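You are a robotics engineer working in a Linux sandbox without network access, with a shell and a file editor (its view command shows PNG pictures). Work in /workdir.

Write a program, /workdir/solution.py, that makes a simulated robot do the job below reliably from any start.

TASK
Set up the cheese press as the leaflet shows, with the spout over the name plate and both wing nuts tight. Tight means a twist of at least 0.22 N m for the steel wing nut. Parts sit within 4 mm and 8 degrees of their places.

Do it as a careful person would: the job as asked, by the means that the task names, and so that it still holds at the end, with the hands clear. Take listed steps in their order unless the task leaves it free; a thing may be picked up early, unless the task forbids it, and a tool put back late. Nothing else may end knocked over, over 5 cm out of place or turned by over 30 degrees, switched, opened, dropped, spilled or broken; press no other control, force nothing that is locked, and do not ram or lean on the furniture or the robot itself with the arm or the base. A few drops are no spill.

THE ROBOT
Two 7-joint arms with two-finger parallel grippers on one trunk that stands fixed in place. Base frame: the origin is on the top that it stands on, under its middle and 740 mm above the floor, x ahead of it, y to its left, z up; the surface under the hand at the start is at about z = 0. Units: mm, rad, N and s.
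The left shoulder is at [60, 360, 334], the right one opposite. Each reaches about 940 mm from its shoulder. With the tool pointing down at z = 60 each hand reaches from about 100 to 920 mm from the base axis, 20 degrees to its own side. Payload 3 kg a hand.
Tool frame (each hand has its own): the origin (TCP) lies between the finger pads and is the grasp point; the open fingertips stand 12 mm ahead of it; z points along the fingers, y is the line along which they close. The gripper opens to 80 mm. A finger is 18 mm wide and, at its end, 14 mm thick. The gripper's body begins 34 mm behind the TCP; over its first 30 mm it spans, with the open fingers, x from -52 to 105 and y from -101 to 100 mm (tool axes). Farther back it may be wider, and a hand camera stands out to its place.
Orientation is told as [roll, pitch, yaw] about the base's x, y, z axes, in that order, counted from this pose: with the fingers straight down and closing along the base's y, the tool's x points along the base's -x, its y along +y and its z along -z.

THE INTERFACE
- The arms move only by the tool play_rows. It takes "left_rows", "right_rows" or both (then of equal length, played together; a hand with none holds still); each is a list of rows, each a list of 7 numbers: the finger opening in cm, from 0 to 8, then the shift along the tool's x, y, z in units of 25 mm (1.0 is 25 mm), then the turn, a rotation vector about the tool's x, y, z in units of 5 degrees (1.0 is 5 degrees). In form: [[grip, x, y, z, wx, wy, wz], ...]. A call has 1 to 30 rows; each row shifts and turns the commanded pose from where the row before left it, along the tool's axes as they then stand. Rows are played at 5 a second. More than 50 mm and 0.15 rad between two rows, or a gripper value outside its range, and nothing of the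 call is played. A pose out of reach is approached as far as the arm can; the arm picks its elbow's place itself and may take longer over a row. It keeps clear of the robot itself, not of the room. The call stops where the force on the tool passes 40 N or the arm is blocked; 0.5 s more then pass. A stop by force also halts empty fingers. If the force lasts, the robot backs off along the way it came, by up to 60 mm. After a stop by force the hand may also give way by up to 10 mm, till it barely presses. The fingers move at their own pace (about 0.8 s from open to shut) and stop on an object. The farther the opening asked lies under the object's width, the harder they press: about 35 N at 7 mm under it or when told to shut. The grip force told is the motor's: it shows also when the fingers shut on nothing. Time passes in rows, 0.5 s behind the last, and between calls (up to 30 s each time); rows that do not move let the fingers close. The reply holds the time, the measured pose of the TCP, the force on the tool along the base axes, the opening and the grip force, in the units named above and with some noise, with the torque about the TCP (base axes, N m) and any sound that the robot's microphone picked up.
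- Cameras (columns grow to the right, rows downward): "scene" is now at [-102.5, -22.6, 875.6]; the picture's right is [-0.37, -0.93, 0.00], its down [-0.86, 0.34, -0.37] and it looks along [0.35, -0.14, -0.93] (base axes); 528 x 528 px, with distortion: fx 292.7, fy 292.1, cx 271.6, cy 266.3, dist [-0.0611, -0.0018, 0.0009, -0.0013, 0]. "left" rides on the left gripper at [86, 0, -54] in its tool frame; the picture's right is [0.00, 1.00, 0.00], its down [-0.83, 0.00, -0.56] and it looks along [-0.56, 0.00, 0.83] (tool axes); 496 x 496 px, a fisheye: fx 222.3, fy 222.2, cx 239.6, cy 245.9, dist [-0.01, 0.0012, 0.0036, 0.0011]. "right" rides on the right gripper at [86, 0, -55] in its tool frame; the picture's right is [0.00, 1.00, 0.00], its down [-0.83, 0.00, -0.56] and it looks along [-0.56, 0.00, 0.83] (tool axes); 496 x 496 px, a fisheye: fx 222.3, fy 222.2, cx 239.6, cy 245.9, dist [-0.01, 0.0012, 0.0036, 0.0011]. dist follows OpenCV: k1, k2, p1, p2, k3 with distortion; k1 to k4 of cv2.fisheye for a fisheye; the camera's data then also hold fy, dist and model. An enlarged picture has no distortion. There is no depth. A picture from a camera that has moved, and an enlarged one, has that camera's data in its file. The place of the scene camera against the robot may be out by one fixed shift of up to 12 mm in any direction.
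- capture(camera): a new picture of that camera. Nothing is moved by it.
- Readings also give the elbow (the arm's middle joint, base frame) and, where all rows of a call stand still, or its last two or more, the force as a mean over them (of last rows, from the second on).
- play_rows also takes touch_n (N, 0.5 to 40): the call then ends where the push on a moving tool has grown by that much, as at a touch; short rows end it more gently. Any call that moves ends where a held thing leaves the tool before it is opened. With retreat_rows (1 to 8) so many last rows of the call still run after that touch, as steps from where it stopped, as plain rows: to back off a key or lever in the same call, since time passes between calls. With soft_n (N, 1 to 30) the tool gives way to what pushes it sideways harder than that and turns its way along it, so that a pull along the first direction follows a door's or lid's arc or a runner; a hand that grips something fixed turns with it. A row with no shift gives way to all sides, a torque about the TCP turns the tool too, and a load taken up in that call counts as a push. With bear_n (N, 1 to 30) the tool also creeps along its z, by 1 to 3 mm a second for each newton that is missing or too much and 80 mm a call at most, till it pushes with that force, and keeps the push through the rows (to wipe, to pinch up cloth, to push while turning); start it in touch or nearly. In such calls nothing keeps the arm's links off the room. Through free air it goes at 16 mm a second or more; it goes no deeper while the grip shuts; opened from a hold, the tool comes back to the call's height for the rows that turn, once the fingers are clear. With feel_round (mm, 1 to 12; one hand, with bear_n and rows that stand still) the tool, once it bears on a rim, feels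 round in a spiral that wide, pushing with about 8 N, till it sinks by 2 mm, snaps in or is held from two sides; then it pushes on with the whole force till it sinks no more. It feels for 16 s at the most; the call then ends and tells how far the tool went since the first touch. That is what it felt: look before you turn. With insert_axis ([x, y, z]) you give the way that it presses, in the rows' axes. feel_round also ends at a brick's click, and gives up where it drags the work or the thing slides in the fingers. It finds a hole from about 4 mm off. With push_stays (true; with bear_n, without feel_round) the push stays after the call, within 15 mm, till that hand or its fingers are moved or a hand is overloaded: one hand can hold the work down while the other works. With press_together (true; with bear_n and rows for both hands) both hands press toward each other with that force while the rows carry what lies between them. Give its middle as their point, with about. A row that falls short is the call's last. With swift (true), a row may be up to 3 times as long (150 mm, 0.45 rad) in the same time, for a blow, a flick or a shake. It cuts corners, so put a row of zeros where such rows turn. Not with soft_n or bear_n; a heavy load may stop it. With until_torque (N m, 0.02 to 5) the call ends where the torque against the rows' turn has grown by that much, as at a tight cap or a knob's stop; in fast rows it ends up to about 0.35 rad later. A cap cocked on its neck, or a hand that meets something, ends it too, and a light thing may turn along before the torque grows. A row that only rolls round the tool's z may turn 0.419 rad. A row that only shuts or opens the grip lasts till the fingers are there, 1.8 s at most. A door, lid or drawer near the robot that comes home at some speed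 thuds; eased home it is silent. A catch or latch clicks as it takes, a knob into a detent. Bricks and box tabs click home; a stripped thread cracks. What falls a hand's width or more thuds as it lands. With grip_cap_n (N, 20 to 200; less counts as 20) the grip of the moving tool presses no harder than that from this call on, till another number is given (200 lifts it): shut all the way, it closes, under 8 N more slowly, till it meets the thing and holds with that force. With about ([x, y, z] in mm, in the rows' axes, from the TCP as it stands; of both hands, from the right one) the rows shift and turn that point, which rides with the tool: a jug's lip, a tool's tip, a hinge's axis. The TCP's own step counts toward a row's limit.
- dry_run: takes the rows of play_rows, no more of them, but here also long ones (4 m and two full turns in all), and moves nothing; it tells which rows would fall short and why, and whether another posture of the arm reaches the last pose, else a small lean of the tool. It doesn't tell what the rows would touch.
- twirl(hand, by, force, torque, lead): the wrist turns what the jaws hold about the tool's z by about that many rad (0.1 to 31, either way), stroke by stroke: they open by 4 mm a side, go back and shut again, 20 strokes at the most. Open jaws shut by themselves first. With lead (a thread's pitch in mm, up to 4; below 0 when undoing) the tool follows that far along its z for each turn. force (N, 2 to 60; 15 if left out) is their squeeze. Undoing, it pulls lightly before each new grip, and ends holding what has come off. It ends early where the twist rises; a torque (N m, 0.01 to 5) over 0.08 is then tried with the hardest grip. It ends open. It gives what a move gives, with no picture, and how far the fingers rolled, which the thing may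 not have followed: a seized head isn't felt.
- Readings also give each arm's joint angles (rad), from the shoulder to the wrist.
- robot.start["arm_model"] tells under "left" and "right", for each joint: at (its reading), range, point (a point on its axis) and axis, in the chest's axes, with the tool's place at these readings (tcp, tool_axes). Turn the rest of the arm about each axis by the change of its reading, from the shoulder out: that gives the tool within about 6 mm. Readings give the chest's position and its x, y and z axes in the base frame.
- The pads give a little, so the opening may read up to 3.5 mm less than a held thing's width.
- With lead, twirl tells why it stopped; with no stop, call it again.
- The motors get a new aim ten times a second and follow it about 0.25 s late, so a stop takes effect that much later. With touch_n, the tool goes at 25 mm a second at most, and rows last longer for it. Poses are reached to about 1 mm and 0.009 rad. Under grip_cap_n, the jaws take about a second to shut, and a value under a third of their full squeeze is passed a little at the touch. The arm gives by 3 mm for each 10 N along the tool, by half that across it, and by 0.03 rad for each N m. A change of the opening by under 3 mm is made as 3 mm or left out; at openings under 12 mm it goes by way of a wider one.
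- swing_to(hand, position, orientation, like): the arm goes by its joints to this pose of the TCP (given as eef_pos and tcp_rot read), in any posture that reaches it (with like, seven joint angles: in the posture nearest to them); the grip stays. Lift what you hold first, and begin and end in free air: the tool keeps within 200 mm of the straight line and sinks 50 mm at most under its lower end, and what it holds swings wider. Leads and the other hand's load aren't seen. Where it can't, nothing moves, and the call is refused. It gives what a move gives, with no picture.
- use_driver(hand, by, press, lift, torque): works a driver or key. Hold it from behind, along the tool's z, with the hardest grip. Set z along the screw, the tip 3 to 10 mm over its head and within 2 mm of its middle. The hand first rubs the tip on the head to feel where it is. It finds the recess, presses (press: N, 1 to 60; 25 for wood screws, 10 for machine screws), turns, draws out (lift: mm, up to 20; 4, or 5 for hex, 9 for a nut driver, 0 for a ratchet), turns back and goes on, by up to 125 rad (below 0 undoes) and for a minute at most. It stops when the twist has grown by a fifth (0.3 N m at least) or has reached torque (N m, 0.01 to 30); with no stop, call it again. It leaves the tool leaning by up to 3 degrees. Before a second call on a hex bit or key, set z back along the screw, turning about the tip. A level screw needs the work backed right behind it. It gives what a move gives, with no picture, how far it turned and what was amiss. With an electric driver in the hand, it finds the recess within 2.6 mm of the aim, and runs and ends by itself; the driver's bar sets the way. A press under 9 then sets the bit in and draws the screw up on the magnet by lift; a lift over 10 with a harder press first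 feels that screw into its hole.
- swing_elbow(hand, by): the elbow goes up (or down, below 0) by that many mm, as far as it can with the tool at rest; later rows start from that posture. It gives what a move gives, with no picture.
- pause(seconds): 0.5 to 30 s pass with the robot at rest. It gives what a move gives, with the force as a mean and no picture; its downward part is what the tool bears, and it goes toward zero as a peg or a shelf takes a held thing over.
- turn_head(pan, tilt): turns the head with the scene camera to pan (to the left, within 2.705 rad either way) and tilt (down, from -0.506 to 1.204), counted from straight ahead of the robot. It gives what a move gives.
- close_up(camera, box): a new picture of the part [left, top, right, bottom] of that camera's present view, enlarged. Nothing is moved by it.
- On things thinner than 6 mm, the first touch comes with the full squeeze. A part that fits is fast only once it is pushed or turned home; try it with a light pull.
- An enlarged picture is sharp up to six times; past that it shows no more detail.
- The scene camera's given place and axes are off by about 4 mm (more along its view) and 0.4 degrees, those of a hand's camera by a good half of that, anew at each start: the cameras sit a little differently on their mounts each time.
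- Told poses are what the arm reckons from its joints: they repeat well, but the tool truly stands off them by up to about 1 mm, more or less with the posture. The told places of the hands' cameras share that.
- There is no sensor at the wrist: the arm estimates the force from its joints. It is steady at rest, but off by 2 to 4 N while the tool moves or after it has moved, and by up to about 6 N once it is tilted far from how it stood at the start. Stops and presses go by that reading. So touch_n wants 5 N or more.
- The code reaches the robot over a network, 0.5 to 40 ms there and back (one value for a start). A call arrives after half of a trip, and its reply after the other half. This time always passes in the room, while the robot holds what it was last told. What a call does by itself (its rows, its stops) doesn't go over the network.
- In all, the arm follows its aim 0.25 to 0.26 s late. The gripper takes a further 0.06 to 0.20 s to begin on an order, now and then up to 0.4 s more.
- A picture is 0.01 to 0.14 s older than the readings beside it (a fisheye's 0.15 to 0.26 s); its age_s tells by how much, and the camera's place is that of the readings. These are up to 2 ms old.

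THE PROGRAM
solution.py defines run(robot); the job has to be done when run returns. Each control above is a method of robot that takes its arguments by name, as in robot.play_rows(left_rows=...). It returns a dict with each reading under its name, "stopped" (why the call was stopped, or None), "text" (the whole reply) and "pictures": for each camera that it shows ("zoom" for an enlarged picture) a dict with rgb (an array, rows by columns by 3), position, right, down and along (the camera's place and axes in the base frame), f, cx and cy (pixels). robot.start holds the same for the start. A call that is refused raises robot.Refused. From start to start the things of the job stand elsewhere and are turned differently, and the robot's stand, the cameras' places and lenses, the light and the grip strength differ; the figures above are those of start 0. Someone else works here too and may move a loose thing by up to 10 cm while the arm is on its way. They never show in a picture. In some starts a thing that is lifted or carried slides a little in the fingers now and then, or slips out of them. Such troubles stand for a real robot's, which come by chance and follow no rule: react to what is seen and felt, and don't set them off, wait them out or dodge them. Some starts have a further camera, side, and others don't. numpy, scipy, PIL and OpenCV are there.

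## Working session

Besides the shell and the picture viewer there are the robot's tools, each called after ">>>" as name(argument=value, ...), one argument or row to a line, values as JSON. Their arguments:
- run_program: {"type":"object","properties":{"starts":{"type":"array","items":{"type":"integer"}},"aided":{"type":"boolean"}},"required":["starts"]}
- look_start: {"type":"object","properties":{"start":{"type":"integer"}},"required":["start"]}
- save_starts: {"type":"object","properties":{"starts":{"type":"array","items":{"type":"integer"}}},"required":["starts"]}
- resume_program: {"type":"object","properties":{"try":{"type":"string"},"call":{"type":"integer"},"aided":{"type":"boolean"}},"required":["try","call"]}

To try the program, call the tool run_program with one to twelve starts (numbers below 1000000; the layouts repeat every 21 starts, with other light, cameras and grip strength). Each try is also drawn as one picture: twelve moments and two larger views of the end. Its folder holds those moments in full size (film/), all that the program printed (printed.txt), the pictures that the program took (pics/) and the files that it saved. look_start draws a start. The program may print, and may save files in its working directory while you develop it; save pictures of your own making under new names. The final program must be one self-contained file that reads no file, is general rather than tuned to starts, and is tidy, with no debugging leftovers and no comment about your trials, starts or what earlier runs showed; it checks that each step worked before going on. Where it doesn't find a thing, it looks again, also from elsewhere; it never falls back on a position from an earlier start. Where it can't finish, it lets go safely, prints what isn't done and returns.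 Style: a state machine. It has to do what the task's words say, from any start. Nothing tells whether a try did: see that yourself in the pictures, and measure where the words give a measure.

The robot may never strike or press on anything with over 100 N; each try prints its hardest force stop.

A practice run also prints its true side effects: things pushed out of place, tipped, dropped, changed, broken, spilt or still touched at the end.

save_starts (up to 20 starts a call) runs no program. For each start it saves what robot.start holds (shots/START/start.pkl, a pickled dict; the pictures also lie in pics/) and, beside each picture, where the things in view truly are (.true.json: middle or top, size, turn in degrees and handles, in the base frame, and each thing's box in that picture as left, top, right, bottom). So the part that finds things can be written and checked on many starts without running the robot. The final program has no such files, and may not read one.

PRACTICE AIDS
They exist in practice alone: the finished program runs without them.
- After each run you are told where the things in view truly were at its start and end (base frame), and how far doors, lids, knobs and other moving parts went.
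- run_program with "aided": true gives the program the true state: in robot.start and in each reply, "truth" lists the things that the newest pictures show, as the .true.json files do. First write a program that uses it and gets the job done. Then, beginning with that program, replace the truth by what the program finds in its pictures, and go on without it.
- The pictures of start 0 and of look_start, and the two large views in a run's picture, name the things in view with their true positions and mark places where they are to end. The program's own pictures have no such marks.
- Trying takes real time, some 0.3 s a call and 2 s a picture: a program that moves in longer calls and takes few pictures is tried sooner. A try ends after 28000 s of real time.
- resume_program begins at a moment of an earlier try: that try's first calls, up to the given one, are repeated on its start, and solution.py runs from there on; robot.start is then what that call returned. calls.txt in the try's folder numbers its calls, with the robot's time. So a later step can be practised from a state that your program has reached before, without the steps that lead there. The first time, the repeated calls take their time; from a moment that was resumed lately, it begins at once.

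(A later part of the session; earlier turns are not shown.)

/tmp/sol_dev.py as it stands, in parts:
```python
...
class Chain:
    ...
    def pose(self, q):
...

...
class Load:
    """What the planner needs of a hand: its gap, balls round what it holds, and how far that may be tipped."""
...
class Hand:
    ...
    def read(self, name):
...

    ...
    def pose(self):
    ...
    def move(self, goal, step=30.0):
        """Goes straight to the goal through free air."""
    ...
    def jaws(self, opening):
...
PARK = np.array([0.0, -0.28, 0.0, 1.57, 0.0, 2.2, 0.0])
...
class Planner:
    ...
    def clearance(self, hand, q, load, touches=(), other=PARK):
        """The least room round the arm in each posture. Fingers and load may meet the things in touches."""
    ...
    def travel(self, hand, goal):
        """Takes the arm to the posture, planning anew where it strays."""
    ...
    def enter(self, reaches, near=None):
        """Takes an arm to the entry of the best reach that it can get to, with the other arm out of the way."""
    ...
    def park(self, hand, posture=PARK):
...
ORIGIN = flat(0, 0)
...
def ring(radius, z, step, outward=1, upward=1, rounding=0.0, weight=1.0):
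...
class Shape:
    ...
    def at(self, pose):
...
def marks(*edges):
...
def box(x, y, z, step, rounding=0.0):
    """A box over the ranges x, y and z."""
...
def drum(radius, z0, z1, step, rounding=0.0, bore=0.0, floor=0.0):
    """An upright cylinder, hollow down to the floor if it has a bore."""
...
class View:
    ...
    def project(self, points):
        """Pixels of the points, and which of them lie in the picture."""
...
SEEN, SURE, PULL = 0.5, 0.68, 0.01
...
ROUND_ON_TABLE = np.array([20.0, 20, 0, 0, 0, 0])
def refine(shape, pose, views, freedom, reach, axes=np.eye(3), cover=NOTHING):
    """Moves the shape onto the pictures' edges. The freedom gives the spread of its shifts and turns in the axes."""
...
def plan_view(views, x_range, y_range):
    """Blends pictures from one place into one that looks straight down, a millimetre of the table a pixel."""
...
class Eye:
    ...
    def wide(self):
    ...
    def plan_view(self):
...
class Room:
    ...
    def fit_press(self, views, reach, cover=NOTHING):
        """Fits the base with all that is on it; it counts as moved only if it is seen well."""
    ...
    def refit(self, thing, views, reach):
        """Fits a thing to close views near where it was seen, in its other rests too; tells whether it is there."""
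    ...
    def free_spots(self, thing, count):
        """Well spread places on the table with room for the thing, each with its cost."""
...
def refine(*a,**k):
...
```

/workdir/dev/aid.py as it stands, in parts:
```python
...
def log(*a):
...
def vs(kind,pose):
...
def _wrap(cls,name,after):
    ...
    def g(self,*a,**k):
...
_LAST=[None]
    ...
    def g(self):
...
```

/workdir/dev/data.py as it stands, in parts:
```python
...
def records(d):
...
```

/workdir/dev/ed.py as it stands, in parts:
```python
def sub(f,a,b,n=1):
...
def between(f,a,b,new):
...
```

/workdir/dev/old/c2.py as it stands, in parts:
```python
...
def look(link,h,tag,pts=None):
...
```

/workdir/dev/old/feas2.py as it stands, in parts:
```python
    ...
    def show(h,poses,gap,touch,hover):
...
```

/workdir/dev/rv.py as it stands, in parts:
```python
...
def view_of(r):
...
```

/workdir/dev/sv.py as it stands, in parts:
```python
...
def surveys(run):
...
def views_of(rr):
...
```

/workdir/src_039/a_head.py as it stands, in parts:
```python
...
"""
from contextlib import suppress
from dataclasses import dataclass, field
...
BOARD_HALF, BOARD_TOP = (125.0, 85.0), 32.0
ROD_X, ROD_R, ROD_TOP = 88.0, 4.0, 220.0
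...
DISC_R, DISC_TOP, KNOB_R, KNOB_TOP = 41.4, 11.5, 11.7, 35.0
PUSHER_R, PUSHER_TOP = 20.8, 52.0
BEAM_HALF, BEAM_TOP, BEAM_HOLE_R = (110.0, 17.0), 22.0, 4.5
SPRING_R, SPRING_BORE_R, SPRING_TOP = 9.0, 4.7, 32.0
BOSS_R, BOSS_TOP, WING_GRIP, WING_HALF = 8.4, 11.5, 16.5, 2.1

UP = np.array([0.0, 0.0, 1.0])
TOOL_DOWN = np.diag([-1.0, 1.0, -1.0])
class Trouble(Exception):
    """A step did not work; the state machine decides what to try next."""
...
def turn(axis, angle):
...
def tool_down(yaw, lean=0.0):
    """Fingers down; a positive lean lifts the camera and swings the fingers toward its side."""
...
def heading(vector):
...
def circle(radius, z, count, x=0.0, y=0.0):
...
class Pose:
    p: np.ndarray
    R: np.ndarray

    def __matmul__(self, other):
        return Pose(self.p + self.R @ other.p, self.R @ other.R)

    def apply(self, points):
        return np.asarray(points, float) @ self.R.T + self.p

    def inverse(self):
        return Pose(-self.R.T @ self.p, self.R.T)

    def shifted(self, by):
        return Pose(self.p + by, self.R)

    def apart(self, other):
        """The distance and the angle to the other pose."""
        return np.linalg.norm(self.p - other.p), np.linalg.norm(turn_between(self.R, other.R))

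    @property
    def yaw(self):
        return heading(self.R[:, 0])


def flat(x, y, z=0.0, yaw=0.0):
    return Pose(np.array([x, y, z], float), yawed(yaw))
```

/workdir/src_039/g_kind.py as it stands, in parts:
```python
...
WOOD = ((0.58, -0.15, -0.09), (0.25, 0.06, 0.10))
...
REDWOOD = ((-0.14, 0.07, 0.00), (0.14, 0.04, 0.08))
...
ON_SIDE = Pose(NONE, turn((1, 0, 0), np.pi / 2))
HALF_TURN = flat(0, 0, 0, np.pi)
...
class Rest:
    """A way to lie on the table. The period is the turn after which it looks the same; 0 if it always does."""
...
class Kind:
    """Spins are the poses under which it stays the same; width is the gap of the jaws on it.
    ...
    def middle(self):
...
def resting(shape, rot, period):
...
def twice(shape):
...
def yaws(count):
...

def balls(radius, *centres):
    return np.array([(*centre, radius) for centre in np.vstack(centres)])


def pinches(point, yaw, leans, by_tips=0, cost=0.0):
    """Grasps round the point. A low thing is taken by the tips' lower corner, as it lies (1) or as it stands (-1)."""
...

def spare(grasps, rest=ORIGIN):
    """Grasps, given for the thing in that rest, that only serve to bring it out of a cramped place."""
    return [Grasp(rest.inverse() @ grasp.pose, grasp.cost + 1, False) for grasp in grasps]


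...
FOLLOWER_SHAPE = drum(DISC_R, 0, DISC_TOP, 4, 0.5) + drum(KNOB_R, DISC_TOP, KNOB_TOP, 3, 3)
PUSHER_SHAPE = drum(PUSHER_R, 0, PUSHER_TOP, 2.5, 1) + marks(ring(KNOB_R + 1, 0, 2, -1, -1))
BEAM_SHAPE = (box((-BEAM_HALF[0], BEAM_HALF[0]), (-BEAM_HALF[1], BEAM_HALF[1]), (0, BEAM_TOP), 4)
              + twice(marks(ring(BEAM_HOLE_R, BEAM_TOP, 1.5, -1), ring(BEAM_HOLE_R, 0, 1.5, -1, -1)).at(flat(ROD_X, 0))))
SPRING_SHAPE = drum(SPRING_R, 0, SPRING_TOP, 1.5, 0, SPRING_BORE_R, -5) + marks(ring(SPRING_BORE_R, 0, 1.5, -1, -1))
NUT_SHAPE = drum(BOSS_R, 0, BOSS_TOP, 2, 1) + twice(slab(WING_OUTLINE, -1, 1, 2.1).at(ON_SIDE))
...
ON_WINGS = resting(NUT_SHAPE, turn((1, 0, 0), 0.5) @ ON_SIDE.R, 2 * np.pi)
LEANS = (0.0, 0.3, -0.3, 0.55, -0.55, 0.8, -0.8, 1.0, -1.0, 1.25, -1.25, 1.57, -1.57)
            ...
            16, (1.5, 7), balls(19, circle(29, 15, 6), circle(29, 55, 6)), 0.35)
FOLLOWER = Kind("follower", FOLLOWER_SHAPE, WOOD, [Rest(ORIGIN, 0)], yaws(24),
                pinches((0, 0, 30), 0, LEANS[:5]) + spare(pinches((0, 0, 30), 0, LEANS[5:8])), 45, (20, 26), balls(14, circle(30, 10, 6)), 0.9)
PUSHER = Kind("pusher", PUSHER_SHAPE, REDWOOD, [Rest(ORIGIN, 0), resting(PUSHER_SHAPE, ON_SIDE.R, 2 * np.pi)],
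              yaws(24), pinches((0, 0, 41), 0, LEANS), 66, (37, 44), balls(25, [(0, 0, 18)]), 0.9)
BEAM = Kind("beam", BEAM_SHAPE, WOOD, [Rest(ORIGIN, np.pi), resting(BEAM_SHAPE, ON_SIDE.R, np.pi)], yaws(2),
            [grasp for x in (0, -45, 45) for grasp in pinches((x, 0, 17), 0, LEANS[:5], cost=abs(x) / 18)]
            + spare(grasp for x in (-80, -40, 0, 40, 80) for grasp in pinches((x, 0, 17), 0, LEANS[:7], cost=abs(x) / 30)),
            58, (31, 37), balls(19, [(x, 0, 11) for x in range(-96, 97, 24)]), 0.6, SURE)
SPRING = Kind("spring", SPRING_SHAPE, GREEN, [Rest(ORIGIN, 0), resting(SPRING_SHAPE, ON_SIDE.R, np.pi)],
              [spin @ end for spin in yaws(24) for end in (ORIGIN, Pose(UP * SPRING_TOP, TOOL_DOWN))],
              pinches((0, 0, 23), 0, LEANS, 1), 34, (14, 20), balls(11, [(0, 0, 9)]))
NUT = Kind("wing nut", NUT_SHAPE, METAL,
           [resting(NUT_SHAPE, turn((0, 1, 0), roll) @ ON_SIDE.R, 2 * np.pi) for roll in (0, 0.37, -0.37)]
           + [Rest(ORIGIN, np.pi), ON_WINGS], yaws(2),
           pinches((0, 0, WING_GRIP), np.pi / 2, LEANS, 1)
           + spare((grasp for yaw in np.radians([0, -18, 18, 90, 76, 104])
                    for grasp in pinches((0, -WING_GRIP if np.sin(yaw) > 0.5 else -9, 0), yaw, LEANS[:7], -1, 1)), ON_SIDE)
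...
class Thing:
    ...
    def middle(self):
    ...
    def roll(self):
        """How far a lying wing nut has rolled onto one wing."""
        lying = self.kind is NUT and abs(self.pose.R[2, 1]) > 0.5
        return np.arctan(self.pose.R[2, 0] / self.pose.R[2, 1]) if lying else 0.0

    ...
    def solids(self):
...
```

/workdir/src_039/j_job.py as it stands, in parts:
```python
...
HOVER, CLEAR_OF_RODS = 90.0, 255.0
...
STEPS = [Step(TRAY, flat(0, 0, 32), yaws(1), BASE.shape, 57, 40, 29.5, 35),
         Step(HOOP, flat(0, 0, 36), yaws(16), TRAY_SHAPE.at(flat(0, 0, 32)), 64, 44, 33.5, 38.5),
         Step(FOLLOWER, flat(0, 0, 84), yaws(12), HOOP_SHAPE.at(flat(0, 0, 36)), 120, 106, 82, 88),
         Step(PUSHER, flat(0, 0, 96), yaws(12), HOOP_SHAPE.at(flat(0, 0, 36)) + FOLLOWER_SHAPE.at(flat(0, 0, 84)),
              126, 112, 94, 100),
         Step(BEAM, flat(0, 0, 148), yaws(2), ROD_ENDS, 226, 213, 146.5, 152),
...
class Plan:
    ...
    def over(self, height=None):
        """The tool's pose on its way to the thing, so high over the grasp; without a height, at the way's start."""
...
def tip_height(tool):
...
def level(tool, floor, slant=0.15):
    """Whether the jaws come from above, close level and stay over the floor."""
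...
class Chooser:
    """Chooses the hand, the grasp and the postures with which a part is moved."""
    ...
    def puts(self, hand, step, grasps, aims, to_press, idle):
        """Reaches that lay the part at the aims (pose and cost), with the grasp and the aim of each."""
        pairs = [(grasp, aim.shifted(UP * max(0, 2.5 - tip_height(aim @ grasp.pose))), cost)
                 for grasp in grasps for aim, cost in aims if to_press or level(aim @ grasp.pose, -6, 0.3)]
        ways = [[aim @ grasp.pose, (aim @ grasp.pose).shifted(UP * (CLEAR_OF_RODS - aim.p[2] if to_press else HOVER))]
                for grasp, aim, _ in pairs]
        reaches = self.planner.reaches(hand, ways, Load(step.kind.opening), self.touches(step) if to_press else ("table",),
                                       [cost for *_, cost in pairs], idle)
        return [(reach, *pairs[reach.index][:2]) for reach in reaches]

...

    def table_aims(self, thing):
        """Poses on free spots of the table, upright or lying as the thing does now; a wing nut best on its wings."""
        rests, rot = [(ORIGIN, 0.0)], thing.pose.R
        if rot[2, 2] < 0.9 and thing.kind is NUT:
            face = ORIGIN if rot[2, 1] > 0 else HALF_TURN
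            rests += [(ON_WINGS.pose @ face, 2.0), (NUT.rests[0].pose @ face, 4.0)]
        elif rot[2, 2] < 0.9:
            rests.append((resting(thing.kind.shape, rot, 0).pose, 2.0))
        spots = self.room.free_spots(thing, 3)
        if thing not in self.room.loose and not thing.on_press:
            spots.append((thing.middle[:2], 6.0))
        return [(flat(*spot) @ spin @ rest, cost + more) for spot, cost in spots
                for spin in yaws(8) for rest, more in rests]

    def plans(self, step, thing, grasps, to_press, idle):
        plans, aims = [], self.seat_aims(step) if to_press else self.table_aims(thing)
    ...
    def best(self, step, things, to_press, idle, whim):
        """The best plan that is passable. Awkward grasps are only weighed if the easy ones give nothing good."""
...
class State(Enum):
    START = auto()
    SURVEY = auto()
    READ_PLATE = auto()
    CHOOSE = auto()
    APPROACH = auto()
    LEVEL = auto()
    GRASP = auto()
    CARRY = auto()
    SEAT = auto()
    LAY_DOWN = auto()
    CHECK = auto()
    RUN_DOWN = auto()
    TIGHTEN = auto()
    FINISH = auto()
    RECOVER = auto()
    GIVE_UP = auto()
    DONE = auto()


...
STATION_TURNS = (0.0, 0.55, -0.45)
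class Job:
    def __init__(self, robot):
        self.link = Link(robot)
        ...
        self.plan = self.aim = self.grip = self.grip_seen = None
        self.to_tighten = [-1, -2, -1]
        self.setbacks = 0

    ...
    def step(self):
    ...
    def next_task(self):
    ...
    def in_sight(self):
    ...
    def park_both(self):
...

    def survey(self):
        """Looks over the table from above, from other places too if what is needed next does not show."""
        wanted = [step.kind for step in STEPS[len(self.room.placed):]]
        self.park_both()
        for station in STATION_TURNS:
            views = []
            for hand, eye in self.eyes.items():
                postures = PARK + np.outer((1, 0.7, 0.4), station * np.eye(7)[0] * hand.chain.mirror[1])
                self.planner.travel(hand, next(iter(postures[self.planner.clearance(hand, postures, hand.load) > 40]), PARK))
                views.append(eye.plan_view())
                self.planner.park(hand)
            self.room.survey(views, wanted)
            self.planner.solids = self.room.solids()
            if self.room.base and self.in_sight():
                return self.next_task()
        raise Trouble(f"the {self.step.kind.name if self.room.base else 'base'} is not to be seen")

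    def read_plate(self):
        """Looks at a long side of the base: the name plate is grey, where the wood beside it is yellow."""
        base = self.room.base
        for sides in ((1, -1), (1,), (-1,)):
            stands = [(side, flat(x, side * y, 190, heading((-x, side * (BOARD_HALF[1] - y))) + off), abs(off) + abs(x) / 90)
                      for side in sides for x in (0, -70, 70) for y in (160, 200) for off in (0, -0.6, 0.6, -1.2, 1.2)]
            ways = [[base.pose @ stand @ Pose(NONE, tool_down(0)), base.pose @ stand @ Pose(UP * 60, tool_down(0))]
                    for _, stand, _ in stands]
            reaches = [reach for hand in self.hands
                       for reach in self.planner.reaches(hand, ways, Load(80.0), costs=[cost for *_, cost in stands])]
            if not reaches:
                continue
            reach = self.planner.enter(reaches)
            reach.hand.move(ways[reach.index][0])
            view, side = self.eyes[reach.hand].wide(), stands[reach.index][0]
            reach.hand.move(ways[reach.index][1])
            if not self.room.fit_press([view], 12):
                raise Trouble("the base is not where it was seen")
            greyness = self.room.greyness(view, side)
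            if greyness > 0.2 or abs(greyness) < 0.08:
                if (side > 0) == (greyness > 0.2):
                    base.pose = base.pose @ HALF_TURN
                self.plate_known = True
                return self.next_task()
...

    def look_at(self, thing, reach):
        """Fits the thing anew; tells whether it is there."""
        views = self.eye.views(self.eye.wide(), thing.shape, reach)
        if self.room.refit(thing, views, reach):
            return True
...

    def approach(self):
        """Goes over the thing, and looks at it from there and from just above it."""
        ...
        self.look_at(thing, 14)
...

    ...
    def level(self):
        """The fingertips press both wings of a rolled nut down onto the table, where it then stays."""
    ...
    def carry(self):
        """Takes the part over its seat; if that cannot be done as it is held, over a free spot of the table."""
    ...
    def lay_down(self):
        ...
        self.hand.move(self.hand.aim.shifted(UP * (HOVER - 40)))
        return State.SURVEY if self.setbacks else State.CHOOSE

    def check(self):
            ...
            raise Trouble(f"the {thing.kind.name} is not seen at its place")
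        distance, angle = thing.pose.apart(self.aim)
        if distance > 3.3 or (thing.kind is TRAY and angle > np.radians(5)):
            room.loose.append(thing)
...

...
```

```bash
cd /workdir; cat > /tmp/p1.py <<'E'
exec(open('/workdir/dev/sv.py').read().split("if __name__")[0])
R=[r for r in records('runs/035_start2') if 216<r['call']<240]
F=[]
for r in R:
    f='/tmp/p_%d.png'%r['call']; cv2.imwrite(f,view_of(r).rgb[...,::-1]); F.append(f)
n,rr=[s for s in surveys('035_start2') if s[0]>=198][0]
for i,v in enumerate(views_of(rr)):
    c=v.project(np.array([485,95,21.]))[0].astype(int); im=np.clip((v.tone[...,0]-np.median(v.tone[...,0]))*110+128,0,255).astype(np.uint8)[max(0,c[1]-50):c[1]+50,c[0]-50:c[0]+50]
    if im.size: cv2.imwrite('/tmp/p_s%d.png'%i,cv2.resize(im,None,fx=4,fy=4,interpolation=cv2.INTER_CUBIC)); F.append('/tmp/p_s%d.png'%i)
os.system('python3 mont.py /tmp/m.png 4 330 '+' '.join(F))
E
python3 /tmp/p1.py
```

```text
(no output)
```

View /tmp/m.png

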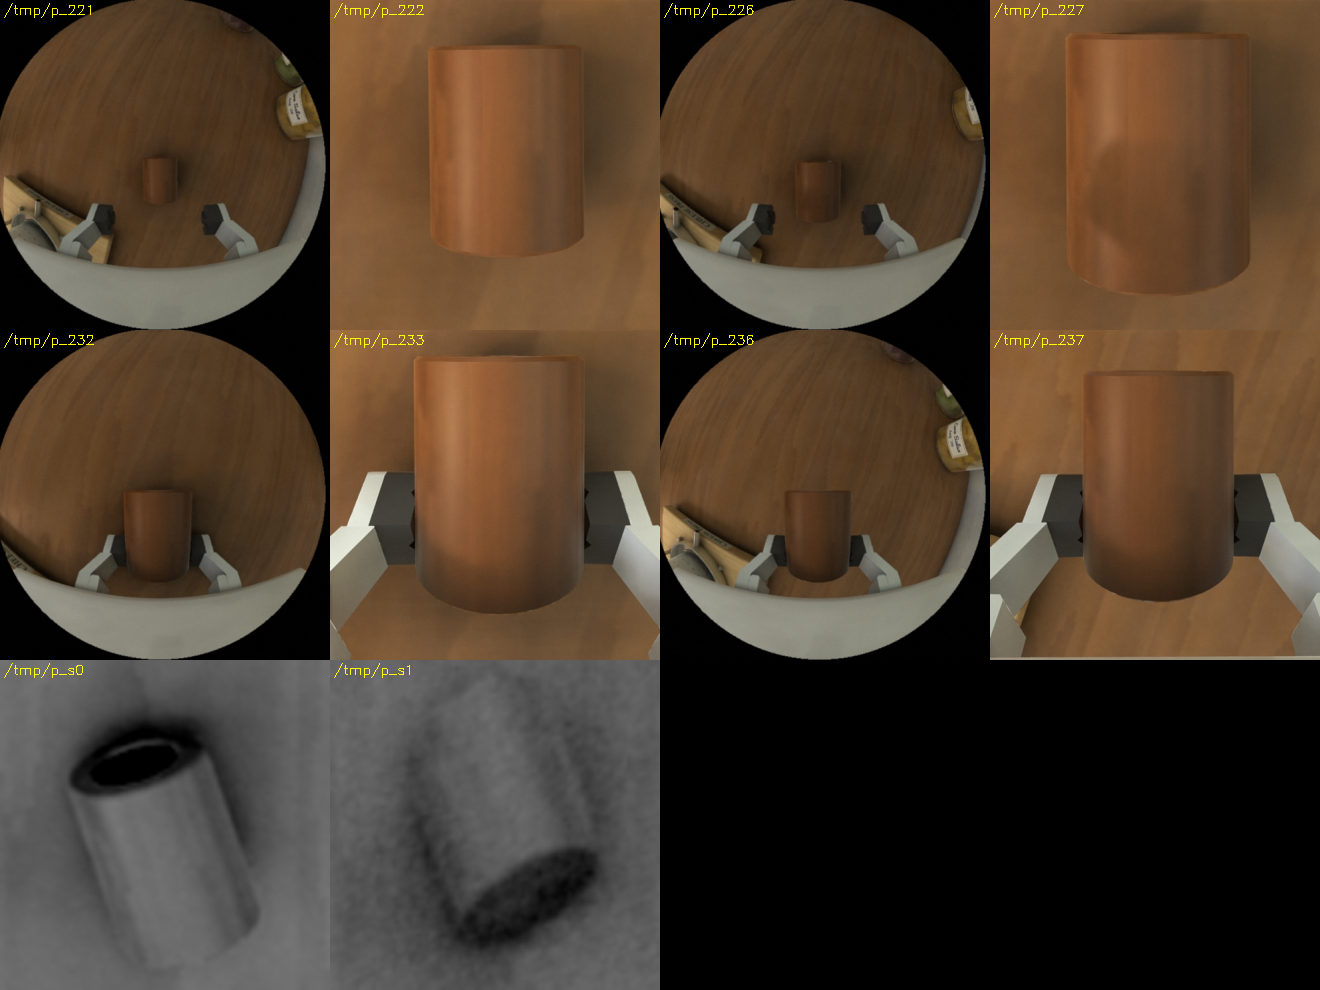

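```bash
cd /workdir; cat > /tmp/e1.py <<'E'
exec(open('/workdir/dev/ed.py').read())
sub('a_head.py','BOSS_R, BOSS_TOP, WING_GRIP, WING_HALF = 8.4, 11.5, 16.5, 2.1','BOSS_R, BOSS_TOP, WING_GRIP = 8.4, 11.5, 16.5')
# kinds
sub('g_kind.py','''PUSHER_SHAPE = drum(PUSHER_R, 0, PUSHER_TOP, 2.5, 1) + marks(ring(KNOB_R + 1, 0, 2, -1, -1))
BEAM_SHAPE = (box((-BEAM_HALF[0], BEAM_HALF[0]), (-BEAM_HALF[1], BEAM_HALF[1]), (0, BEAM_TOP), 4)
              + twice(marks(ring(BEAM_HOLE_R, BEAM_TOP, 1.5, -1), ring(BEAM_HOLE_R, 0, 1.5, -1, -1)).at(flat(ROD_X, 0))))
''','''PUSHER_BORE = marks(ring(KNOB_R + 1, 0, 2, -1, -1))
PUSHER_SHAPE = drum(PUSHER_R, 0, PUSHER_TOP, 2.5, 1) + PUSHER_BORE
BEAM_HOLE = marks(ring(BEAM_HOLE_R, BEAM_TOP, 1.5, -1), ring(BEAM_HOLE_R, 0, 1.5, -1, -1))
BEAM_SHAPE = (box((-BEAM_HALF[0], BEAM_HALF[0]), (-BEAM_HALF[1], BEAM_HALF[1]), (0, BEAM_TOP), 4)
              + twice(BEAM_HOLE.at(flat(ROD_X, 0))))
''')
between('g_kind.py','FOLLOWER = Kind(','SPRING = Kind(','''FOLLOWER = Kind("follower", FOLLOWER_SHAPE, WOOD, [Rest(ORIGIN, 0)], yaws(24),
                pinches((0, 0, 30), 0, LEANS[:5]) + spare(pinches((0, 0, 30), 0, LEANS[5:8])),
                45, (20, 26), balls(14, circle(30, 10, 6)), 0.9)
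PUSHER = Kind("pusher", PUSHER_SHAPE, REDWOOD, [Rest(ORIGIN, 0), resting(PUSHER_SHAPE, ON_SIDE.R, 2 * np.pi)],
              yaws(24), pinches((0, 0, 41), 0, LEANS), 66, (37, 44), balls(25, [(0, 0, 18)]), 0.9)
BEAM = Kind("beam", BEAM_SHAPE, WOOD, [Rest(ORIGIN, np.pi), resting(BEAM_SHAPE, ON_SIDE.R, np.pi)],
            [spin @ face for spin in yaws(2) for face in (ORIGIN, end_for_end(BEAM_TOP))],
            beam_pinches((0, -45, 45), 0, 17, 5, 18) + spare(beam_pinches(range(-80, 81, 40), 0, 17, 7, 30))
            + spare(beam_pinches((0, -45, 45), -BEAM_TOP / 2, 15, 5, 18), ON_SIDE),
            58, (19, 37), balls(19, [(x, 0, 11) for x in range(-96, 97, 24)]), 0.6, SURE)
''')
sub('g_kind.py','for end in (ORIGIN, Pose(UP * SPRING_TOP, TOOL_DOWN))]','for end in (ORIGIN, end_for_end(SPRING_TOP))]')
sub('g_kind.py','''def balls(radius, *centres):''','''def end_for_end(height):
    return Pose(UP * height, TOOL_DOWN)


def balls(radius, *centres):''')
sub('g_kind.py','''def spare(grasps, rest=ORIGIN):''','''def beam_pinches(xs, y, z, leans, easy_span):
    return [grasp for x in xs for grasp in pinches((x, y, z), 0, LEANS[:leans], cost=abs(x) / easy_span)]


def spare(grasps, rest=ORIGIN):''')
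sub('g_kind.py','''    @property
    def roll(self):''','''    @property
    def lying(self):
        return abs(self.pose.R[2, 2]) < 0.9

    @property
    def roll(self):''')
sub('g_kind.py','''        lying = self.kind is NUT and abs(self.pose.R[2, 1]) > 0.5
        return np.arctan(self.pose.R[2, 0] / self.pose.R[2, 1]) if lying else 0.0''','''        return np.arctan(self.pose.R[2, 0] / self.pose.R[2, 1]) if self.kind is NUT and self.lying else 0.0''')
# chooser
between('j_job.py','    def table_aims(self, thing):','        spots = self.room.free_spots','''    def table_aims(self, thing):
        """Poses on free spots of the table, upright or lying as the thing does now.

        A wing nut lies best on its wings; a beam that is on its side is let go so tilted that it tips over.
        """
        rests, rot = [(ORIGIN, 0.0)], thing.pose.R
        if thing.lying and thing.kind is NUT:
            face = ORIGIN if rot[2, 1] > 0 else HALF_TURN
            rests += [(ON_WINGS.pose @ face, 2.0), (NUT.rests[0].pose @ face, 4.0)]
        elif thing.lying and thing.kind is BEAM:
            rests = [(resting(BEAM_SHAPE, turn((1, 0, 0), np.pi / 2 + tilt), 0).pose.shifted(UP * 30), 0.0)
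                     for tilt in (-0.75, 0.75)]
        elif thing.lying:
            rests.append((resting(thing.kind.shape, rot, 0).pose, 2.0))
''')
between('j_job.py','        pairs = [(grasp, aim.shifted(UP * max(0','        return [(reach, *pairs[reach.index][:2])','''        slant = 0.75 if step.kind is BEAM else 0.3
        pairs = [(grasp, aim.shifted(UP * max(0, 2.5 - tip_height(aim @ grasp.pose))), cost)
                 for grasp in grasps for aim, cost in aims if to_press or level(aim @ grasp.pose, -6, slant)]
        ways = [[aim @ grasp.pose, (aim @ grasp.pose).shifted(UP * (CLEAR_OF_RODS - aim.p[2] if to_press else HOVER))]
                for grasp, aim, _ in pairs]
        touches, costs = self.touches(step) if to_press else ("table",), [cost for *_, cost in pairs]
        reaches = self.planner.reaches(hand, ways, Load(step.kind.opening), touches, costs, idle)
''')
sub('j_job.py','''    READ_PLATE = auto()
''','''    READ_PLATE = auto()
    FIND_BORE = auto()
''')
between('j_job.py','    def survey(self):','    def look_at(self','''    def survey(self):
        """Looks over the table from above, from other places too if what is needed next does not show."""
        wanted = [step.kind for step in STEPS[len(self.room.placed):]]
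        self.park_both()
        for station in np.roll(STATION_TURNS, -(self.setbacks // 3)):
            self.room.survey([self.view_from_above(hand, station) for hand in self.hands], wanted)
            self.planner.solids = self.room.solids()
            if self.room.base and self.in_sight():
                return self.next_task()
        raise Trouble(f"the {self.step.kind.name if self.room.base else 'base'} is not to be seen")

    def view_from_above(self, hand, station):
        """A plan view with the parked arm's shoulder turned by the station's angle, or as far as there is room."""
        postures = PARK + np.outer((1, 0.7, 0.4), station * np.eye(7)[0] * hand.chain.mirror[1])
        self.planner.travel(hand, next(iter(postures[self.planner.clearance(hand, postures, hand.load) > 40]), PARK))
        view = self.eyes[hand].plan_view()
        self.planner.park(hand)
        return view

    def look_from(self, stands, costs, shape):
        """Views of the shape from the best of the stands, which are places and headings for an empty hand."""
        ways = [[stand @ Pose(UP * z, tool_down(0)) for z in (0, 60)] for stand in stands]
        reach = self.planner.enter([reach for hand in self.hands
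                                    for reach in self.planner.reaches(hand, ways, Load(80.0), costs=costs)])
        hand, eye = reach.hand, self.eyes[reach.hand]
        hand.jaws(80)
        hand.move(ways[reach.index][0])
        views = eye.views(eye.wide(), shape, 12)
        hand.move(ways[reach.index][1])
        return views

    def read_plate(self):
        """Looks at a long side of the base: the name plate is grey, where the wood beside it is yellow."""
        base, sides = self.room.base, ((1, -1), (1,), (-1,))[self.setbacks % 3]
        stands = [(x, side * y, heading((-x, side * (BOARD_HALF[1] - y))), off)
                  for side in sides for x in (0, -70, 70) for y in (160, 200) for off in (0, -0.6, 0.6, -1.2, 1.2)]
        view = self.look_from([base.pose @ flat(x, y, 190, yaw + off) for x, y, yaw, off in stands],
                              [abs(off) + abs(x) / 90 for x, _, _, off in stands], base.shape)[0]
        if not self.room.fit_press([view], 12):
            raise Trouble("the base is not where it was seen")
        side = np.sign(base.pose.inverse().apply(view.camera.p)[1])
        greyness = self.room.greyness(view, side)
        if not (greyness > 0.2 or abs(greyness) < 0.08):
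            raise Trouble("the name plate is not to be seen")
        if (side > 0) == (greyness > 0.2):
            base.pose = base.pose @ HALF_TURN
        self.plate_known, self.setbacks = True, 0
        return self.next_task()

    def find_bore(self):
        """Looks at one end of the lying pusher, to tell which end has the bore."""
        pusher = self.unread_pusher()
        stands = [(yaw + off, z, abs(off) + z / 100) for yaw in heading(pusher.pose.R[:, 2]) + np.array([0, np.pi])
                  for off in (0, -0.45, 0.45) for z in (90, 150, 210)]
        views = self.look_from([flat(*pusher.middle[:2], z, yaw) @ flat(-0.6 * z, 0) for yaw, z, _ in stands],
                               [cost for *_, cost in stands], pusher.shape)
        self.confirm(pusher, views, 14)
        if pusher.lying:
            ends = [pusher.pose, pusher.pose @ end_for_end(PUSHER_TOP)]
            near, far = sorted(ends, key=lambda end: np.linalg.norm(end.p - views[0].camera.p))
            bore = refine(PUSHER_BORE, near, views, ROUND_ON_TABLE / 20, 2)
            pusher.pose = near if bore.match > SEEN else far
            self.pusher_axis = pusher.pose.R[:, 2]
        return State.CHOOSE

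    def unread_pusher(self):
        """The pusher, if its turn has come and it lies so that its ends have not been told apart."""
        return next((thing for thing in self.room.loose if thing.kind is self.step.kind is PUSHER and thing.lying
                     and thing.pose.R[:, 2] @ self.pusher_axis < 0.8), None)

    # -- Taking a part -------------------------------------------------------------------------
    def choose(self):
        if self.unread_pusher():
            return State.FIND_BORE
        self.plan, self.aim = self.chooser.choose(self.step, 1.5 * self.setbacks), None
        thing = self.plan.thing
        thing.pose = self.plan.pose @ flat(0, 0, 0, thing.roll)
        return State.APPROACH

    def confirm(self, thing, views, reach):
        """Fits the thing anew; if it is not there, that place counts for less in later surveys."""
        if not self.room.refit(thing, views, reach):
            self.room.doubted.append((thing.kind, thing.middle))
            raise Trouble(f"the {thing.kind.name} is not where it was seen")

''')
between('j_job.py','    def look_at(self','    def approach(self','''    def look_at(self, thing, reach):
        self.confirm(thing, self.eye.views(self.eye.wide(), thing.shape, reach), reach)

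''')
sub('j_job.py','''        self.to_tighten = [-1, -2, -1]
''','''        self.pusher_axis = UP
        self.to_tighten = [-1, -2, -1]
''')
sub('j_job.py','''        distance, angle = thing.pose.apart(self.aim)
        if distance > 3.3''','''        distance, angle = min(thing.pose.apart(seat) for seat in (self.aim, room.base.pose @ self.step.seat))
        if distance > 3.3''')
sub('j_job.py','''        return State.SURVEY if self.setbacks else State.CHOOSE''','''        return State.SURVEY if self.setbacks or thing.kind is BEAM else State.CHOOSE''')
E
python3 /tmp/e1.py; cat dev/x_nut.py; grep -n "=grey" runs/03[5-9]*/log.txt | awk '{print $NF}' | sort -g | awk '{printf "%.2f ",$1}'
```

```text
STEPS[:]=STEPS[7:]+STEPS[:7]
_forced=set()
_ch=Chooser.choose
def _choose(self,step,whim):
    n=len(self.room.placed)
    if n not in _forced:
        _forced.add(n); _FLAT[0]=True
        p=self.best(step,[t for t in self.room.loose if t.kind is NUT],False,PARK,0)
        if p: return p
    _FLAT[0]=False
    return _ch(self,step,whim)
Chooser.choose=_choose
_FLAT=[False]
_ta=Chooser.table_aims
def _aims(self,thing):
    A=_ta(self,thing)
    return [(a@flat(0,0,0,0.08),c) for a,c in A if abs(a.R[2,2])<0.1] if _FLAT[0] else A
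Chooser.table_aims=_aims
_nt=Job.next_task
Job.next_task=lambda s: State.FINISH if len(s.room.placed)==2 else _nt(s)
GUARD=1500
-0.03 -0.02 -0.01 0.00 0.00 0.00 0.00 0.00 0.00 0.01 0.01 0.01 0.01 0.01 0.01 0.01 0.01 0.02 0.02 0.02 0.30 0.31 0.31 0.31 0.32 0.32 0.32 0.32 0.32 0.33 0.33 0.34 0.34 0.34 0.34 0.35 0.35 0.35 0.35 0.35 0.35 0.35 0.36 0.36 0.36 0.37 0.37 0.37 0.37 0.37 0.37 0.38 0.38 0.38 
```

```bash
cd /workdir; cat > /tmp/e1.py <<'E'
exec(open('/workdir/dev/ed.py').read())
sub('a_head.py','from contextlib import suppress','from contextlib import contextmanager, suppress')
sub('j_job.py','State.SURVEY if self.setbacks or thing.kind is BEAM else','State.SURVEY if self.setbacks else')
sub('g_kind.py','-BEAM_TOP / 2, 15, 5, 18)','-BEAM_TOP / 2, 12, 5, 18)')
between('j_job.py','    def look_from(self','    def read_plate','''    @contextmanager
    def standing_at(self, stands, costs):
        """Gives the eye of an empty hand at the best of the stands, which are places with the way to look."""
        ways = [[stand @ Pose(UP * z, tool_down(0)) for z in (0, 60)] for stand in stands]
        reach = self.planner.enter([reach for hand in self.hands
                                    for reach in self.planner.reaches(hand, ways, Load(80.0), costs=costs)])
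        reach.hand.jaws(80)
        reach.hand.move(ways[reach.index][0])
        yield self.eyes[reach.hand]
        reach.hand.move(ways[reach.index][1])

''')
between('j_job.py','        view = self.look_from([base','        if not self.room.fit_press([view], 12)','''        with self.standing_at([base.pose @ flat(x, y, 190, yaw + off) for x, y, yaw, off in stands],
                              [abs(off) + abs(x) / 90 for x, _, _, off in stands]) as eye:
            view = eye.wide()
''')
between('j_job.py','        views = self.look_from([flat(*pusher','        self.confirm(pusher, views, 14)','''        with self.standing_at([flat(*pusher.middle[:2], z, yaw) @ flat(-0.6 * z, 0) for yaw, z, _ in stands],
                              [cost for *_, cost in stands]) as eye:
            views = eye.views(eye.wide(), pusher.shape, 14)
''')
E
python3 /tmp/e1.py; cat > dev/x_odd.py <<'E'
# experiment: pusher laid on its side twice, then the beam dropped onto its side
STEPS[:]=[STEPS[3],STEPS[4],*STEPS[:3],*STEPS[5:]]
_X=dict(force=True,round=0)
_wrap(Job,'find_bore',lambda s,r:log('=bore m%.2f n%.0f'%(_LAST[0].match,_LAST[0].count),s.pusher_axis))
_ch=Chooser.choose
def _choose(self,step,whim):
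    things=[t for t in self.room.loose if t.kind is step.kind]
    if _X['force']:
        G=step.kind.grasps; step.kind.grasps=[g for g in G if step.kind is BEAM or g.pose.R[2,2]>-0.72]
        p=self.best(step,things,False,PARK,0); step.kind.grasps=G
        if p: return p
        log('!! no forced plan'); _X['force']=False
    return _ch(self,step,whim)
Chooser.choose=_choose
_ta=Chooser.table_aims
def _aims(self,thing):
    if not _X['force']: return _ta(self,thing)
    rests=[PUSHER.rests[1].pose] if thing.kind is PUSHER else [resting(BEAM_SHAPE,turn((1,0,0),a),0).pose.shifted(UP*68) for a in(1.15,-1.15)]
    return [(flat(*spot)@spin@r@s2,cost) for spot,cost in self.room.free_spots(thing,3) for spin in yaws(8) for r in rests for s2 in (yaws(4) if thing.kind is PUSHER else [ORIGIN])]
Chooser.table_aims=_aims
_level=level
def level(tool,floor,slant=0.15):
    return _level(tool,floor,0.95 if _X['force'] and slant>0.7 else slant)
_ld=Job.lay_down
def _lay(self):
    _ld(self); _X['force']=False; self.setbacks=1; self.pusher_axis=UP
    return State.SURVEY
Job.lay_down=_lay
def _seat(self):
    self.eye.wide(); log('=HELD',vs(self.plan.thing.kind,self.hand.pose@self.grip))
    _X['round']+=1; self.plan.to_press=False; self.setbacks=0
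    if _X['round'] in(1,3): _X['force']=True; return State.CARRY
    self.carry(); _ld(self)
    if _X['round']==2: STEPS.pop(0); _X['force']=True; return State.SURVEY
    return State.FINISH
Job.seat=_seat
GUARD=1200
E
sh mk.sh aid.py x_odd.py; python3 dev/mock.py 0 1 2>&1 | tail -5 | cut -c1-200
```

```text
039_start114 [311. -94.] r4/1s l1/1s r8/1s r1/1s r5/0s l4/2s l5/1s r6/1s l8/1s F1 F1
039_start119 [311. -94.] r4/1s l1/1s r8/1s r1/1s r5/0s l4/2s l5/1s r6/1s l8/1s F1 F1
039_start122 [311. -94.] r4/1s l1/1s r8/1s r1/1s r5/0s l4/2s l5/1s r6/1s l8/1s F1 F1
030_start39 [ 234. -178.] l2/1s l1/1s r18/1s l2/0s l10/1s r4/3s l5/2s r3/2s r5/1s F6 F1
038_start84 [311. -94.] r4/1s l1/1s r8/1s r1/1s r5/0s l4/2s l5/1s r6/1s l8/1s F1 F1
```

>>> run_program(
  starts=[1,2,4,6,9,14],
  aided=true,
)

```text
start 1: the program ran to its end; ended at 221 s after 215 calls; force stops 0; side effects: sk pusher is still touched; picture: runs/040_start1/film.png
truly, at the start (base frame, mm): press base middle [245.0, 73.0, 110.0], turned -157.0 degrees; drip tray middle [302.0, 370.0, 10.0], turned 6.0 degrees; curd hoop middle [404.0, -172.0, 38.0], turned -90.0 degrees; follower disc middle [53.0, -178.0, 18.0], turned -121.0 degrees; pusher block middle [469.0, 36.0, 26.0], turned 97.0 degrees; press beam middle [262.0, -191.0, 11.0], turned -99.0 degrees; press spring middle [142.0, -185.0, 16.0], turned -172.0 degrees; press spring middle [145.0, -111.0, 16.0], turned 16.0 degrees; steel wing nut middle [313.0, -382.0, 9.0], turned -15.0 degrees; steel wing nut middle [351.0, -261.0, 9.0], turned 82.0 degrees; cheese press leaflet middle [647.0, -145.0, 133.0], turned -85.0 degrees; canning jar middle [620.0, -530.0, 63.0], turned -104.0 degrees
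truly, at the end (base frame, mm): press base middle [245.0, 73.0, 110.0], turned -157.0 degrees; drip tray middle [302.0, 370.0, 10.0], turned 6.0 degrees; curd hoop middle [404.0, -172.0, 38.0], turned -90.0 degrees; follower disc middle [53.0, -178.0, 18.0], turned -121.0 degrees; pusher block middle [244.0, 73.0, 441.0], turned 125.0 degrees; press beam middle [262.0, -191.0, 11.0], turned -99.0 degrees; press spring middle [142.0, -185.0, 16.0], turned -172.0 degrees; press spring middle [145.0, -111.0, 16.0], turned 16.0 degrees; steel wing nut middle [313.0, -382.0, 9.0], turned -15.0 degrees; steel wing nut middle [351.0, -261.0, 9.0], turned 82.0 degrees
carry: the right arm was hindered: stopped (right hand): the arm was blocked (forearm on something outside); the commanded pose is now the measured one
grasp: the left arm was hindered: stopped in row 7 (left hand): the held thing left the tool; the commanded pose is now the measured one
carry: there is no way to put the pusher down
carry: there is no way to put the pusher down
carry: there is no way to put the pusher down
carry: there is no way to put the pusher down
carry: there is no way to put the pusher down
carry: there is no way to put the pusher down
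carry: there is no way to put the pusher down
carry: there is no way to put the pusher down
carry: there is no way to put the pusher down
carry: there is no way to put the pusher down
give up: there is no way to put the pusher down
Not done: the pusher is not in place; the beam is not in place; the drip tray is not in place; the curd hoop is not in place; the follower is not in place; the spring is not in place; the spring is not in place; the wing nut is not in place; the wing nut is not in place; the wing nuts are not known to be tight

start 2: the program ran to its end; ended at 409 s after 392 calls; force stops 0; side effects: none; picture: runs/040_start2/film.png
truly, at the start (base frame, mm): press base middle [323.0, -91.0, 110.0], turned 180.0 degrees; drip tray middle [237.0, 161.0, 10.0], turned -107.0 degrees; curd hoop middle [415.0, -306.0, 38.0], turned 151.0 degrees; follower disc middle [427.0, -473.0, 18.0], turned -86.0 degrees; pusher block middle [471.0, 132.0, 26.0], turned 176.0 degrees; press beam middle [306.0, -595.0, 11.0], turned 178.0 degrees; press spring middle [14.0, -191.0, 16.0], turned -29.0 degrees; press spring middle [129.0, -505.0, 16.0], turned -149.0 degrees; steel wing nut middle [220.0, -527.0, 9.0], turned -8.0 degrees; steel wing nut middle [305.0, -285.0, 9.0], turned 93.0 degrees; cheese press leaflet middle [625.0, -430.0, 133.0], turned -99.0 degrees; canning jar middle [620.0, -730.0, 63.0], turned -104.0 degrees; canning jar middle [690.0, 280.0, 84.0], turned -76.0 degrees
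truly, at the end (base frame, mm): press base middle [323.0, -91.0, 110.0], turned 180.0 degrees; drip tray middle [237.0, 161.0, 10.0], turned -107.0 degrees; curd hoop middle [415.0, -306.0, 38.0], turned 151.0 degrees; follower disc middle [427.0, -473.0, 18.0], turned -86.0 degrees; pusher block middle [443.0, 121.0, 21.0], turned 0.0 degrees; press beam middle [591.0, 31.0, 11.0], turned -180.0 degrees; press spring middle [14.0, -191.0, 16.0], turned -29.0 degrees; press spring middle [129.0, -505.0, 16.0], turned -149.0 degrees; steel wing nut middle [220.0, -527.0, 9.0], turned -8.0 degrees; steel wing nut middle [305.0, -285.0, 9.0], turned 93.0 degrees
approach: the beam is not where it was seen
The cheese press is set up, and both wing nuts are tight.

start 4: the program ran to its end; ended at 453 s after 415 calls; force stops 1, the hardest at 40 N; side effects: none; picture: runs/040_start4/film.png
truly, at the start (base frame, mm): press base middle [325.0, -199.0, 110.0], turned 89.0 degrees; drip tray middle [208.0, 60.0, 10.0], turned 134.0 degrees; curd hoop middle [150.0, -212.0, 38.0], turned 12.0 degrees; follower disc middle [301.0, -404.0, 18.0], turned 45.0 degrees; pusher block middle [461.0, -76.0, 26.0], turned -37.0 degrees; press beam middle [170.0, -531.0, 11.0], turned 82.0 degrees; press spring middle [393.0, -532.0, 16.0], turned 68.0 degrees; press spring middle [312.0, -578.0, 16.0], turned -167.0 degrees; steel wing nut middle [328.0, -514.0, 9.0], turned 4.0 degrees; steel wing nut middle [214.0, -365.0, 9.0], turned 95.0 degrees; canning jar middle [690.0, 180.0, 84.0], turned -76.0 degrees; cheese press leaflet middle [633.0, -384.0, 133.0], turned -86.0 degrees; canning jar middle [680.0, 300.0, 63.0], turned -90.0 degrees
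truly, at the end (base frame, mm): press base middle [276.0, -106.0, 110.0], turned 51.0 degrees; drip tray middle [208.0, 60.0, 10.0], turned 134.0 degrees; curd hoop middle [135.0, -230.0, 38.0], turned 16.0 degrees; follower disc middle [301.0, -404.0, 18.0], turned 45.0 degrees; pusher block middle [470.0, 30.0, 20.0], turned 91.0 degrees; press beam middle [379.0, 210.0, 11.0], turned -135.0 degrees; press spring middle [393.0, -532.0, 16.0], turned 68.0 degrees; press spring middle [312.0, -578.0, 16.0], turned -167.0 degrees; steel wing nut middle [328.0, -514.0, 9.0], turned 4.0 degrees; steel wing nut middle [214.0, -365.0, 9.0], turned 95.0 degrees
carry: the left arm was hindered: stopped (left hand): the arm was blocked (hand on something outside); the commanded pose is now the measured one
grasp: the right arm was hindered: stopped in row 5 (right hand): the held thing left the tool; the commanded pose is now the measured one
The cheese press is set up, and both wing nuts are tight.

start 6: the program ran to its end; ended at 549 s after 512 calls; force stops 0; side effects: none; picture: runs/040_start6/film.png
truly, at the start (base frame, mm): press base middle [482.0, 424.0, 110.0], turned 103.0 degrees; drip tray middle [148.0, 556.0, 10.0], turned 18.0 degrees; curd hoop middle [372.0, 52.0, 38.0], turned -92.0 degrees; follower disc middle [446.0, -57.0, 18.0], turned -86.0 degrees; pusher block middle [451.0, 190.0, 26.0], turned 27.0 degrees; press beam middle [216.0, 6.0, 11.0], turned -108.0 degrees; press spring middle [315.0, 246.0, 16.0], turned -147.0 degrees; press spring middle [116.0, 158.0, 16.0], turned 75.0 degrees; steel wing nut middle [228.0, -246.0, 9.0], turned 65.0 degrees; steel wing nut middle [285.0, -187.0, 9.0], turned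 -5.0 degrees; cheese press leaflet middle [621.0, 24.0, 133.0], turned -92.0 degrees
truly, at the end (base frame, mm): 
The cheese press is set up, and both wing nuts are tight.

start 9: the program ran to its end; ended at 474 s after 435 calls; force stops 0; side effects: none; picture: runs/040_start9/film.png
truly, at the start (base frame, mm): press base middle [351.0, -224.0, 110.0], turned -87.0 degrees; drip tray middle [343.0, 35.0, 10.0], turned 24.0 degrees; curd hoop middle [388.0, -430.0, 38.0], turned -95.0 degrees; follower disc middle [447.0, -604.0, 18.0], turned 168.0 degrees; pusher block middle [177.0, -133.0, 26.0], turned 98.0 degrees; press beam middle [334.0, -648.0, 11.0], turned -102.0 degrees; press spring middle [214.0, -623.0, 16.0], turned -161.0 degrees; press spring middle [282.0, -486.0, 16.0], turned 19.0 degrees; steel wing nut middle [159.0, -609.0, 9.0], turned -113.0 degrees; steel wing nut middle [288.0, -407.0, 9.0], turned 42.0 degrees; canning jar middle [690.0, 180.0, 84.0], turned -76.0 degrees
truly, at the end (base frame, mm): press base middle [351.0, -224.0, 110.0], turned -87.0 degrees; drip tray middle [343.0, 35.0, 10.0], turned 24.0 degrees; curd hoop middle [388.0, -430.0, 38.0], turned -95.0 degrees; follower disc middle [447.0, -604.0, 18.0], turned 168.0 degrees; pusher block middle [529.0, -89.0, 21.0], turned 135.0 degrees; press beam middle [322.0, 240.0, 11.0], turned -90.0 degrees; press spring middle [214.0, -623.0, 16.0], turned -161.0 degrees; press spring middle [282.0, -486.0, 16.0], turned 19.0 degrees; steel wing nut middle [159.0, -609.0, 9.0], turned -113.0 degrees; steel wing nut middle [288.0, -407.0, 9.0], turned 42.0 degrees
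approach: the pusher is not where it was seen
carry: the right arm was hindered: stopped (right hand): the held thing left the tool; the commanded pose is now the measured one
The cheese press is set up, and both wing nuts are tight.

start 14: the program ran to its end; ended at 235 s after 218 calls; force stops 0; side effects: sk pusher is still touched; picture: runs/040_start14/film.png
truly, at the start (base frame, mm): press base middle [336.0, 163.0, 110.0], turned -104.0 degrees; drip tray middle [248.0, 458.0, 10.0], turned -70.0 degrees; curd hoop middle [138.0, 176.0, 38.0], turned -57.0 degrees; follower disc middle [405.0, -261.0, 18.0], turned -117.0 degrees; pusher block middle [441.0, 474.0, 26.0], turned -58.0 degrees; press beam middle [290.0, -133.0, 11.0], turned -91.0 degrees; press spring middle [176.0, -208.0, 16.0], turned -31.0 degrees; press spring middle [236.0, -209.0, 16.0], turned 45.0 degrees; steel wing nut middle [224.0, -112.0, 9.0], turned -97.0 degrees; steel wing nut middle [413.0, -62.0, 9.0], turned 137.0 degrees; cheese press leaflet middle [616.0, -43.0, 133.0], turned -93.0 degrees; canning jar middle [690.0, 580.0, 84.0], turned -76.0 degrees; canning jar middle [680.0, 700.0, 63.0], turned -90.0 degrees; canning jar middle [540.0, 780.0, 63.0], turned -104.0 degrees
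truly, at the end (base frame, mm): press base middle [336.0, 163.0, 110.0], turned -104.0 degrees; drip tray middle [248.0, 458.0, 10.0], turned -70.0 degrees; curd hoop middle [138.0, 176.0, 38.0], turned -57.0 degrees; follower disc middle [405.0, -261.0, 18.0], turned -117.0 degrees; pusher block middle [339.0, 163.0, 441.0], turned -166.0 degrees; press beam middle [290.0, -133.0, 11.0], turned -91.0 degrees; press spring middle [176.0, -208.0, 16.0], turned -31.0 degrees; press spring middle [236.0, -209.0, 16.0], turned 45.0 degrees; steel wing nut middle [224.0, -112.0, 9.0], turned -97.0 degrees; steel wing nut middle [413.0, -62.0, 9.0], turned 137.0 degrees
carry: the left arm was hindered: stopped (left hand): the held thing left the tool; the commanded pose is now the measured one
carry: there is no way to put the pusher down
carry: there is no way to put the pusher down
carry: there is no way to put the pusher down
carry: there is no way to put the pusher down
carry: there is no way to put the pusher down
carry: there is no way to put the pusher down
carry: there is no way to put the pusher down
carry: there is no way to put the pusher down
carry: there is no way to put the pusher down
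carry: there is no way to put the pusher down
give up: there is no way to put the pusher down
Not done: the pusher is not in place; the beam is not in place; the drip tray is not in place; the curd hoop is not in place; the follower is not in place; the spring is not in place; the spring is not in place; the wing nut is not in place; the wing nut is not in place; the wing nuts are not known to be tight
```

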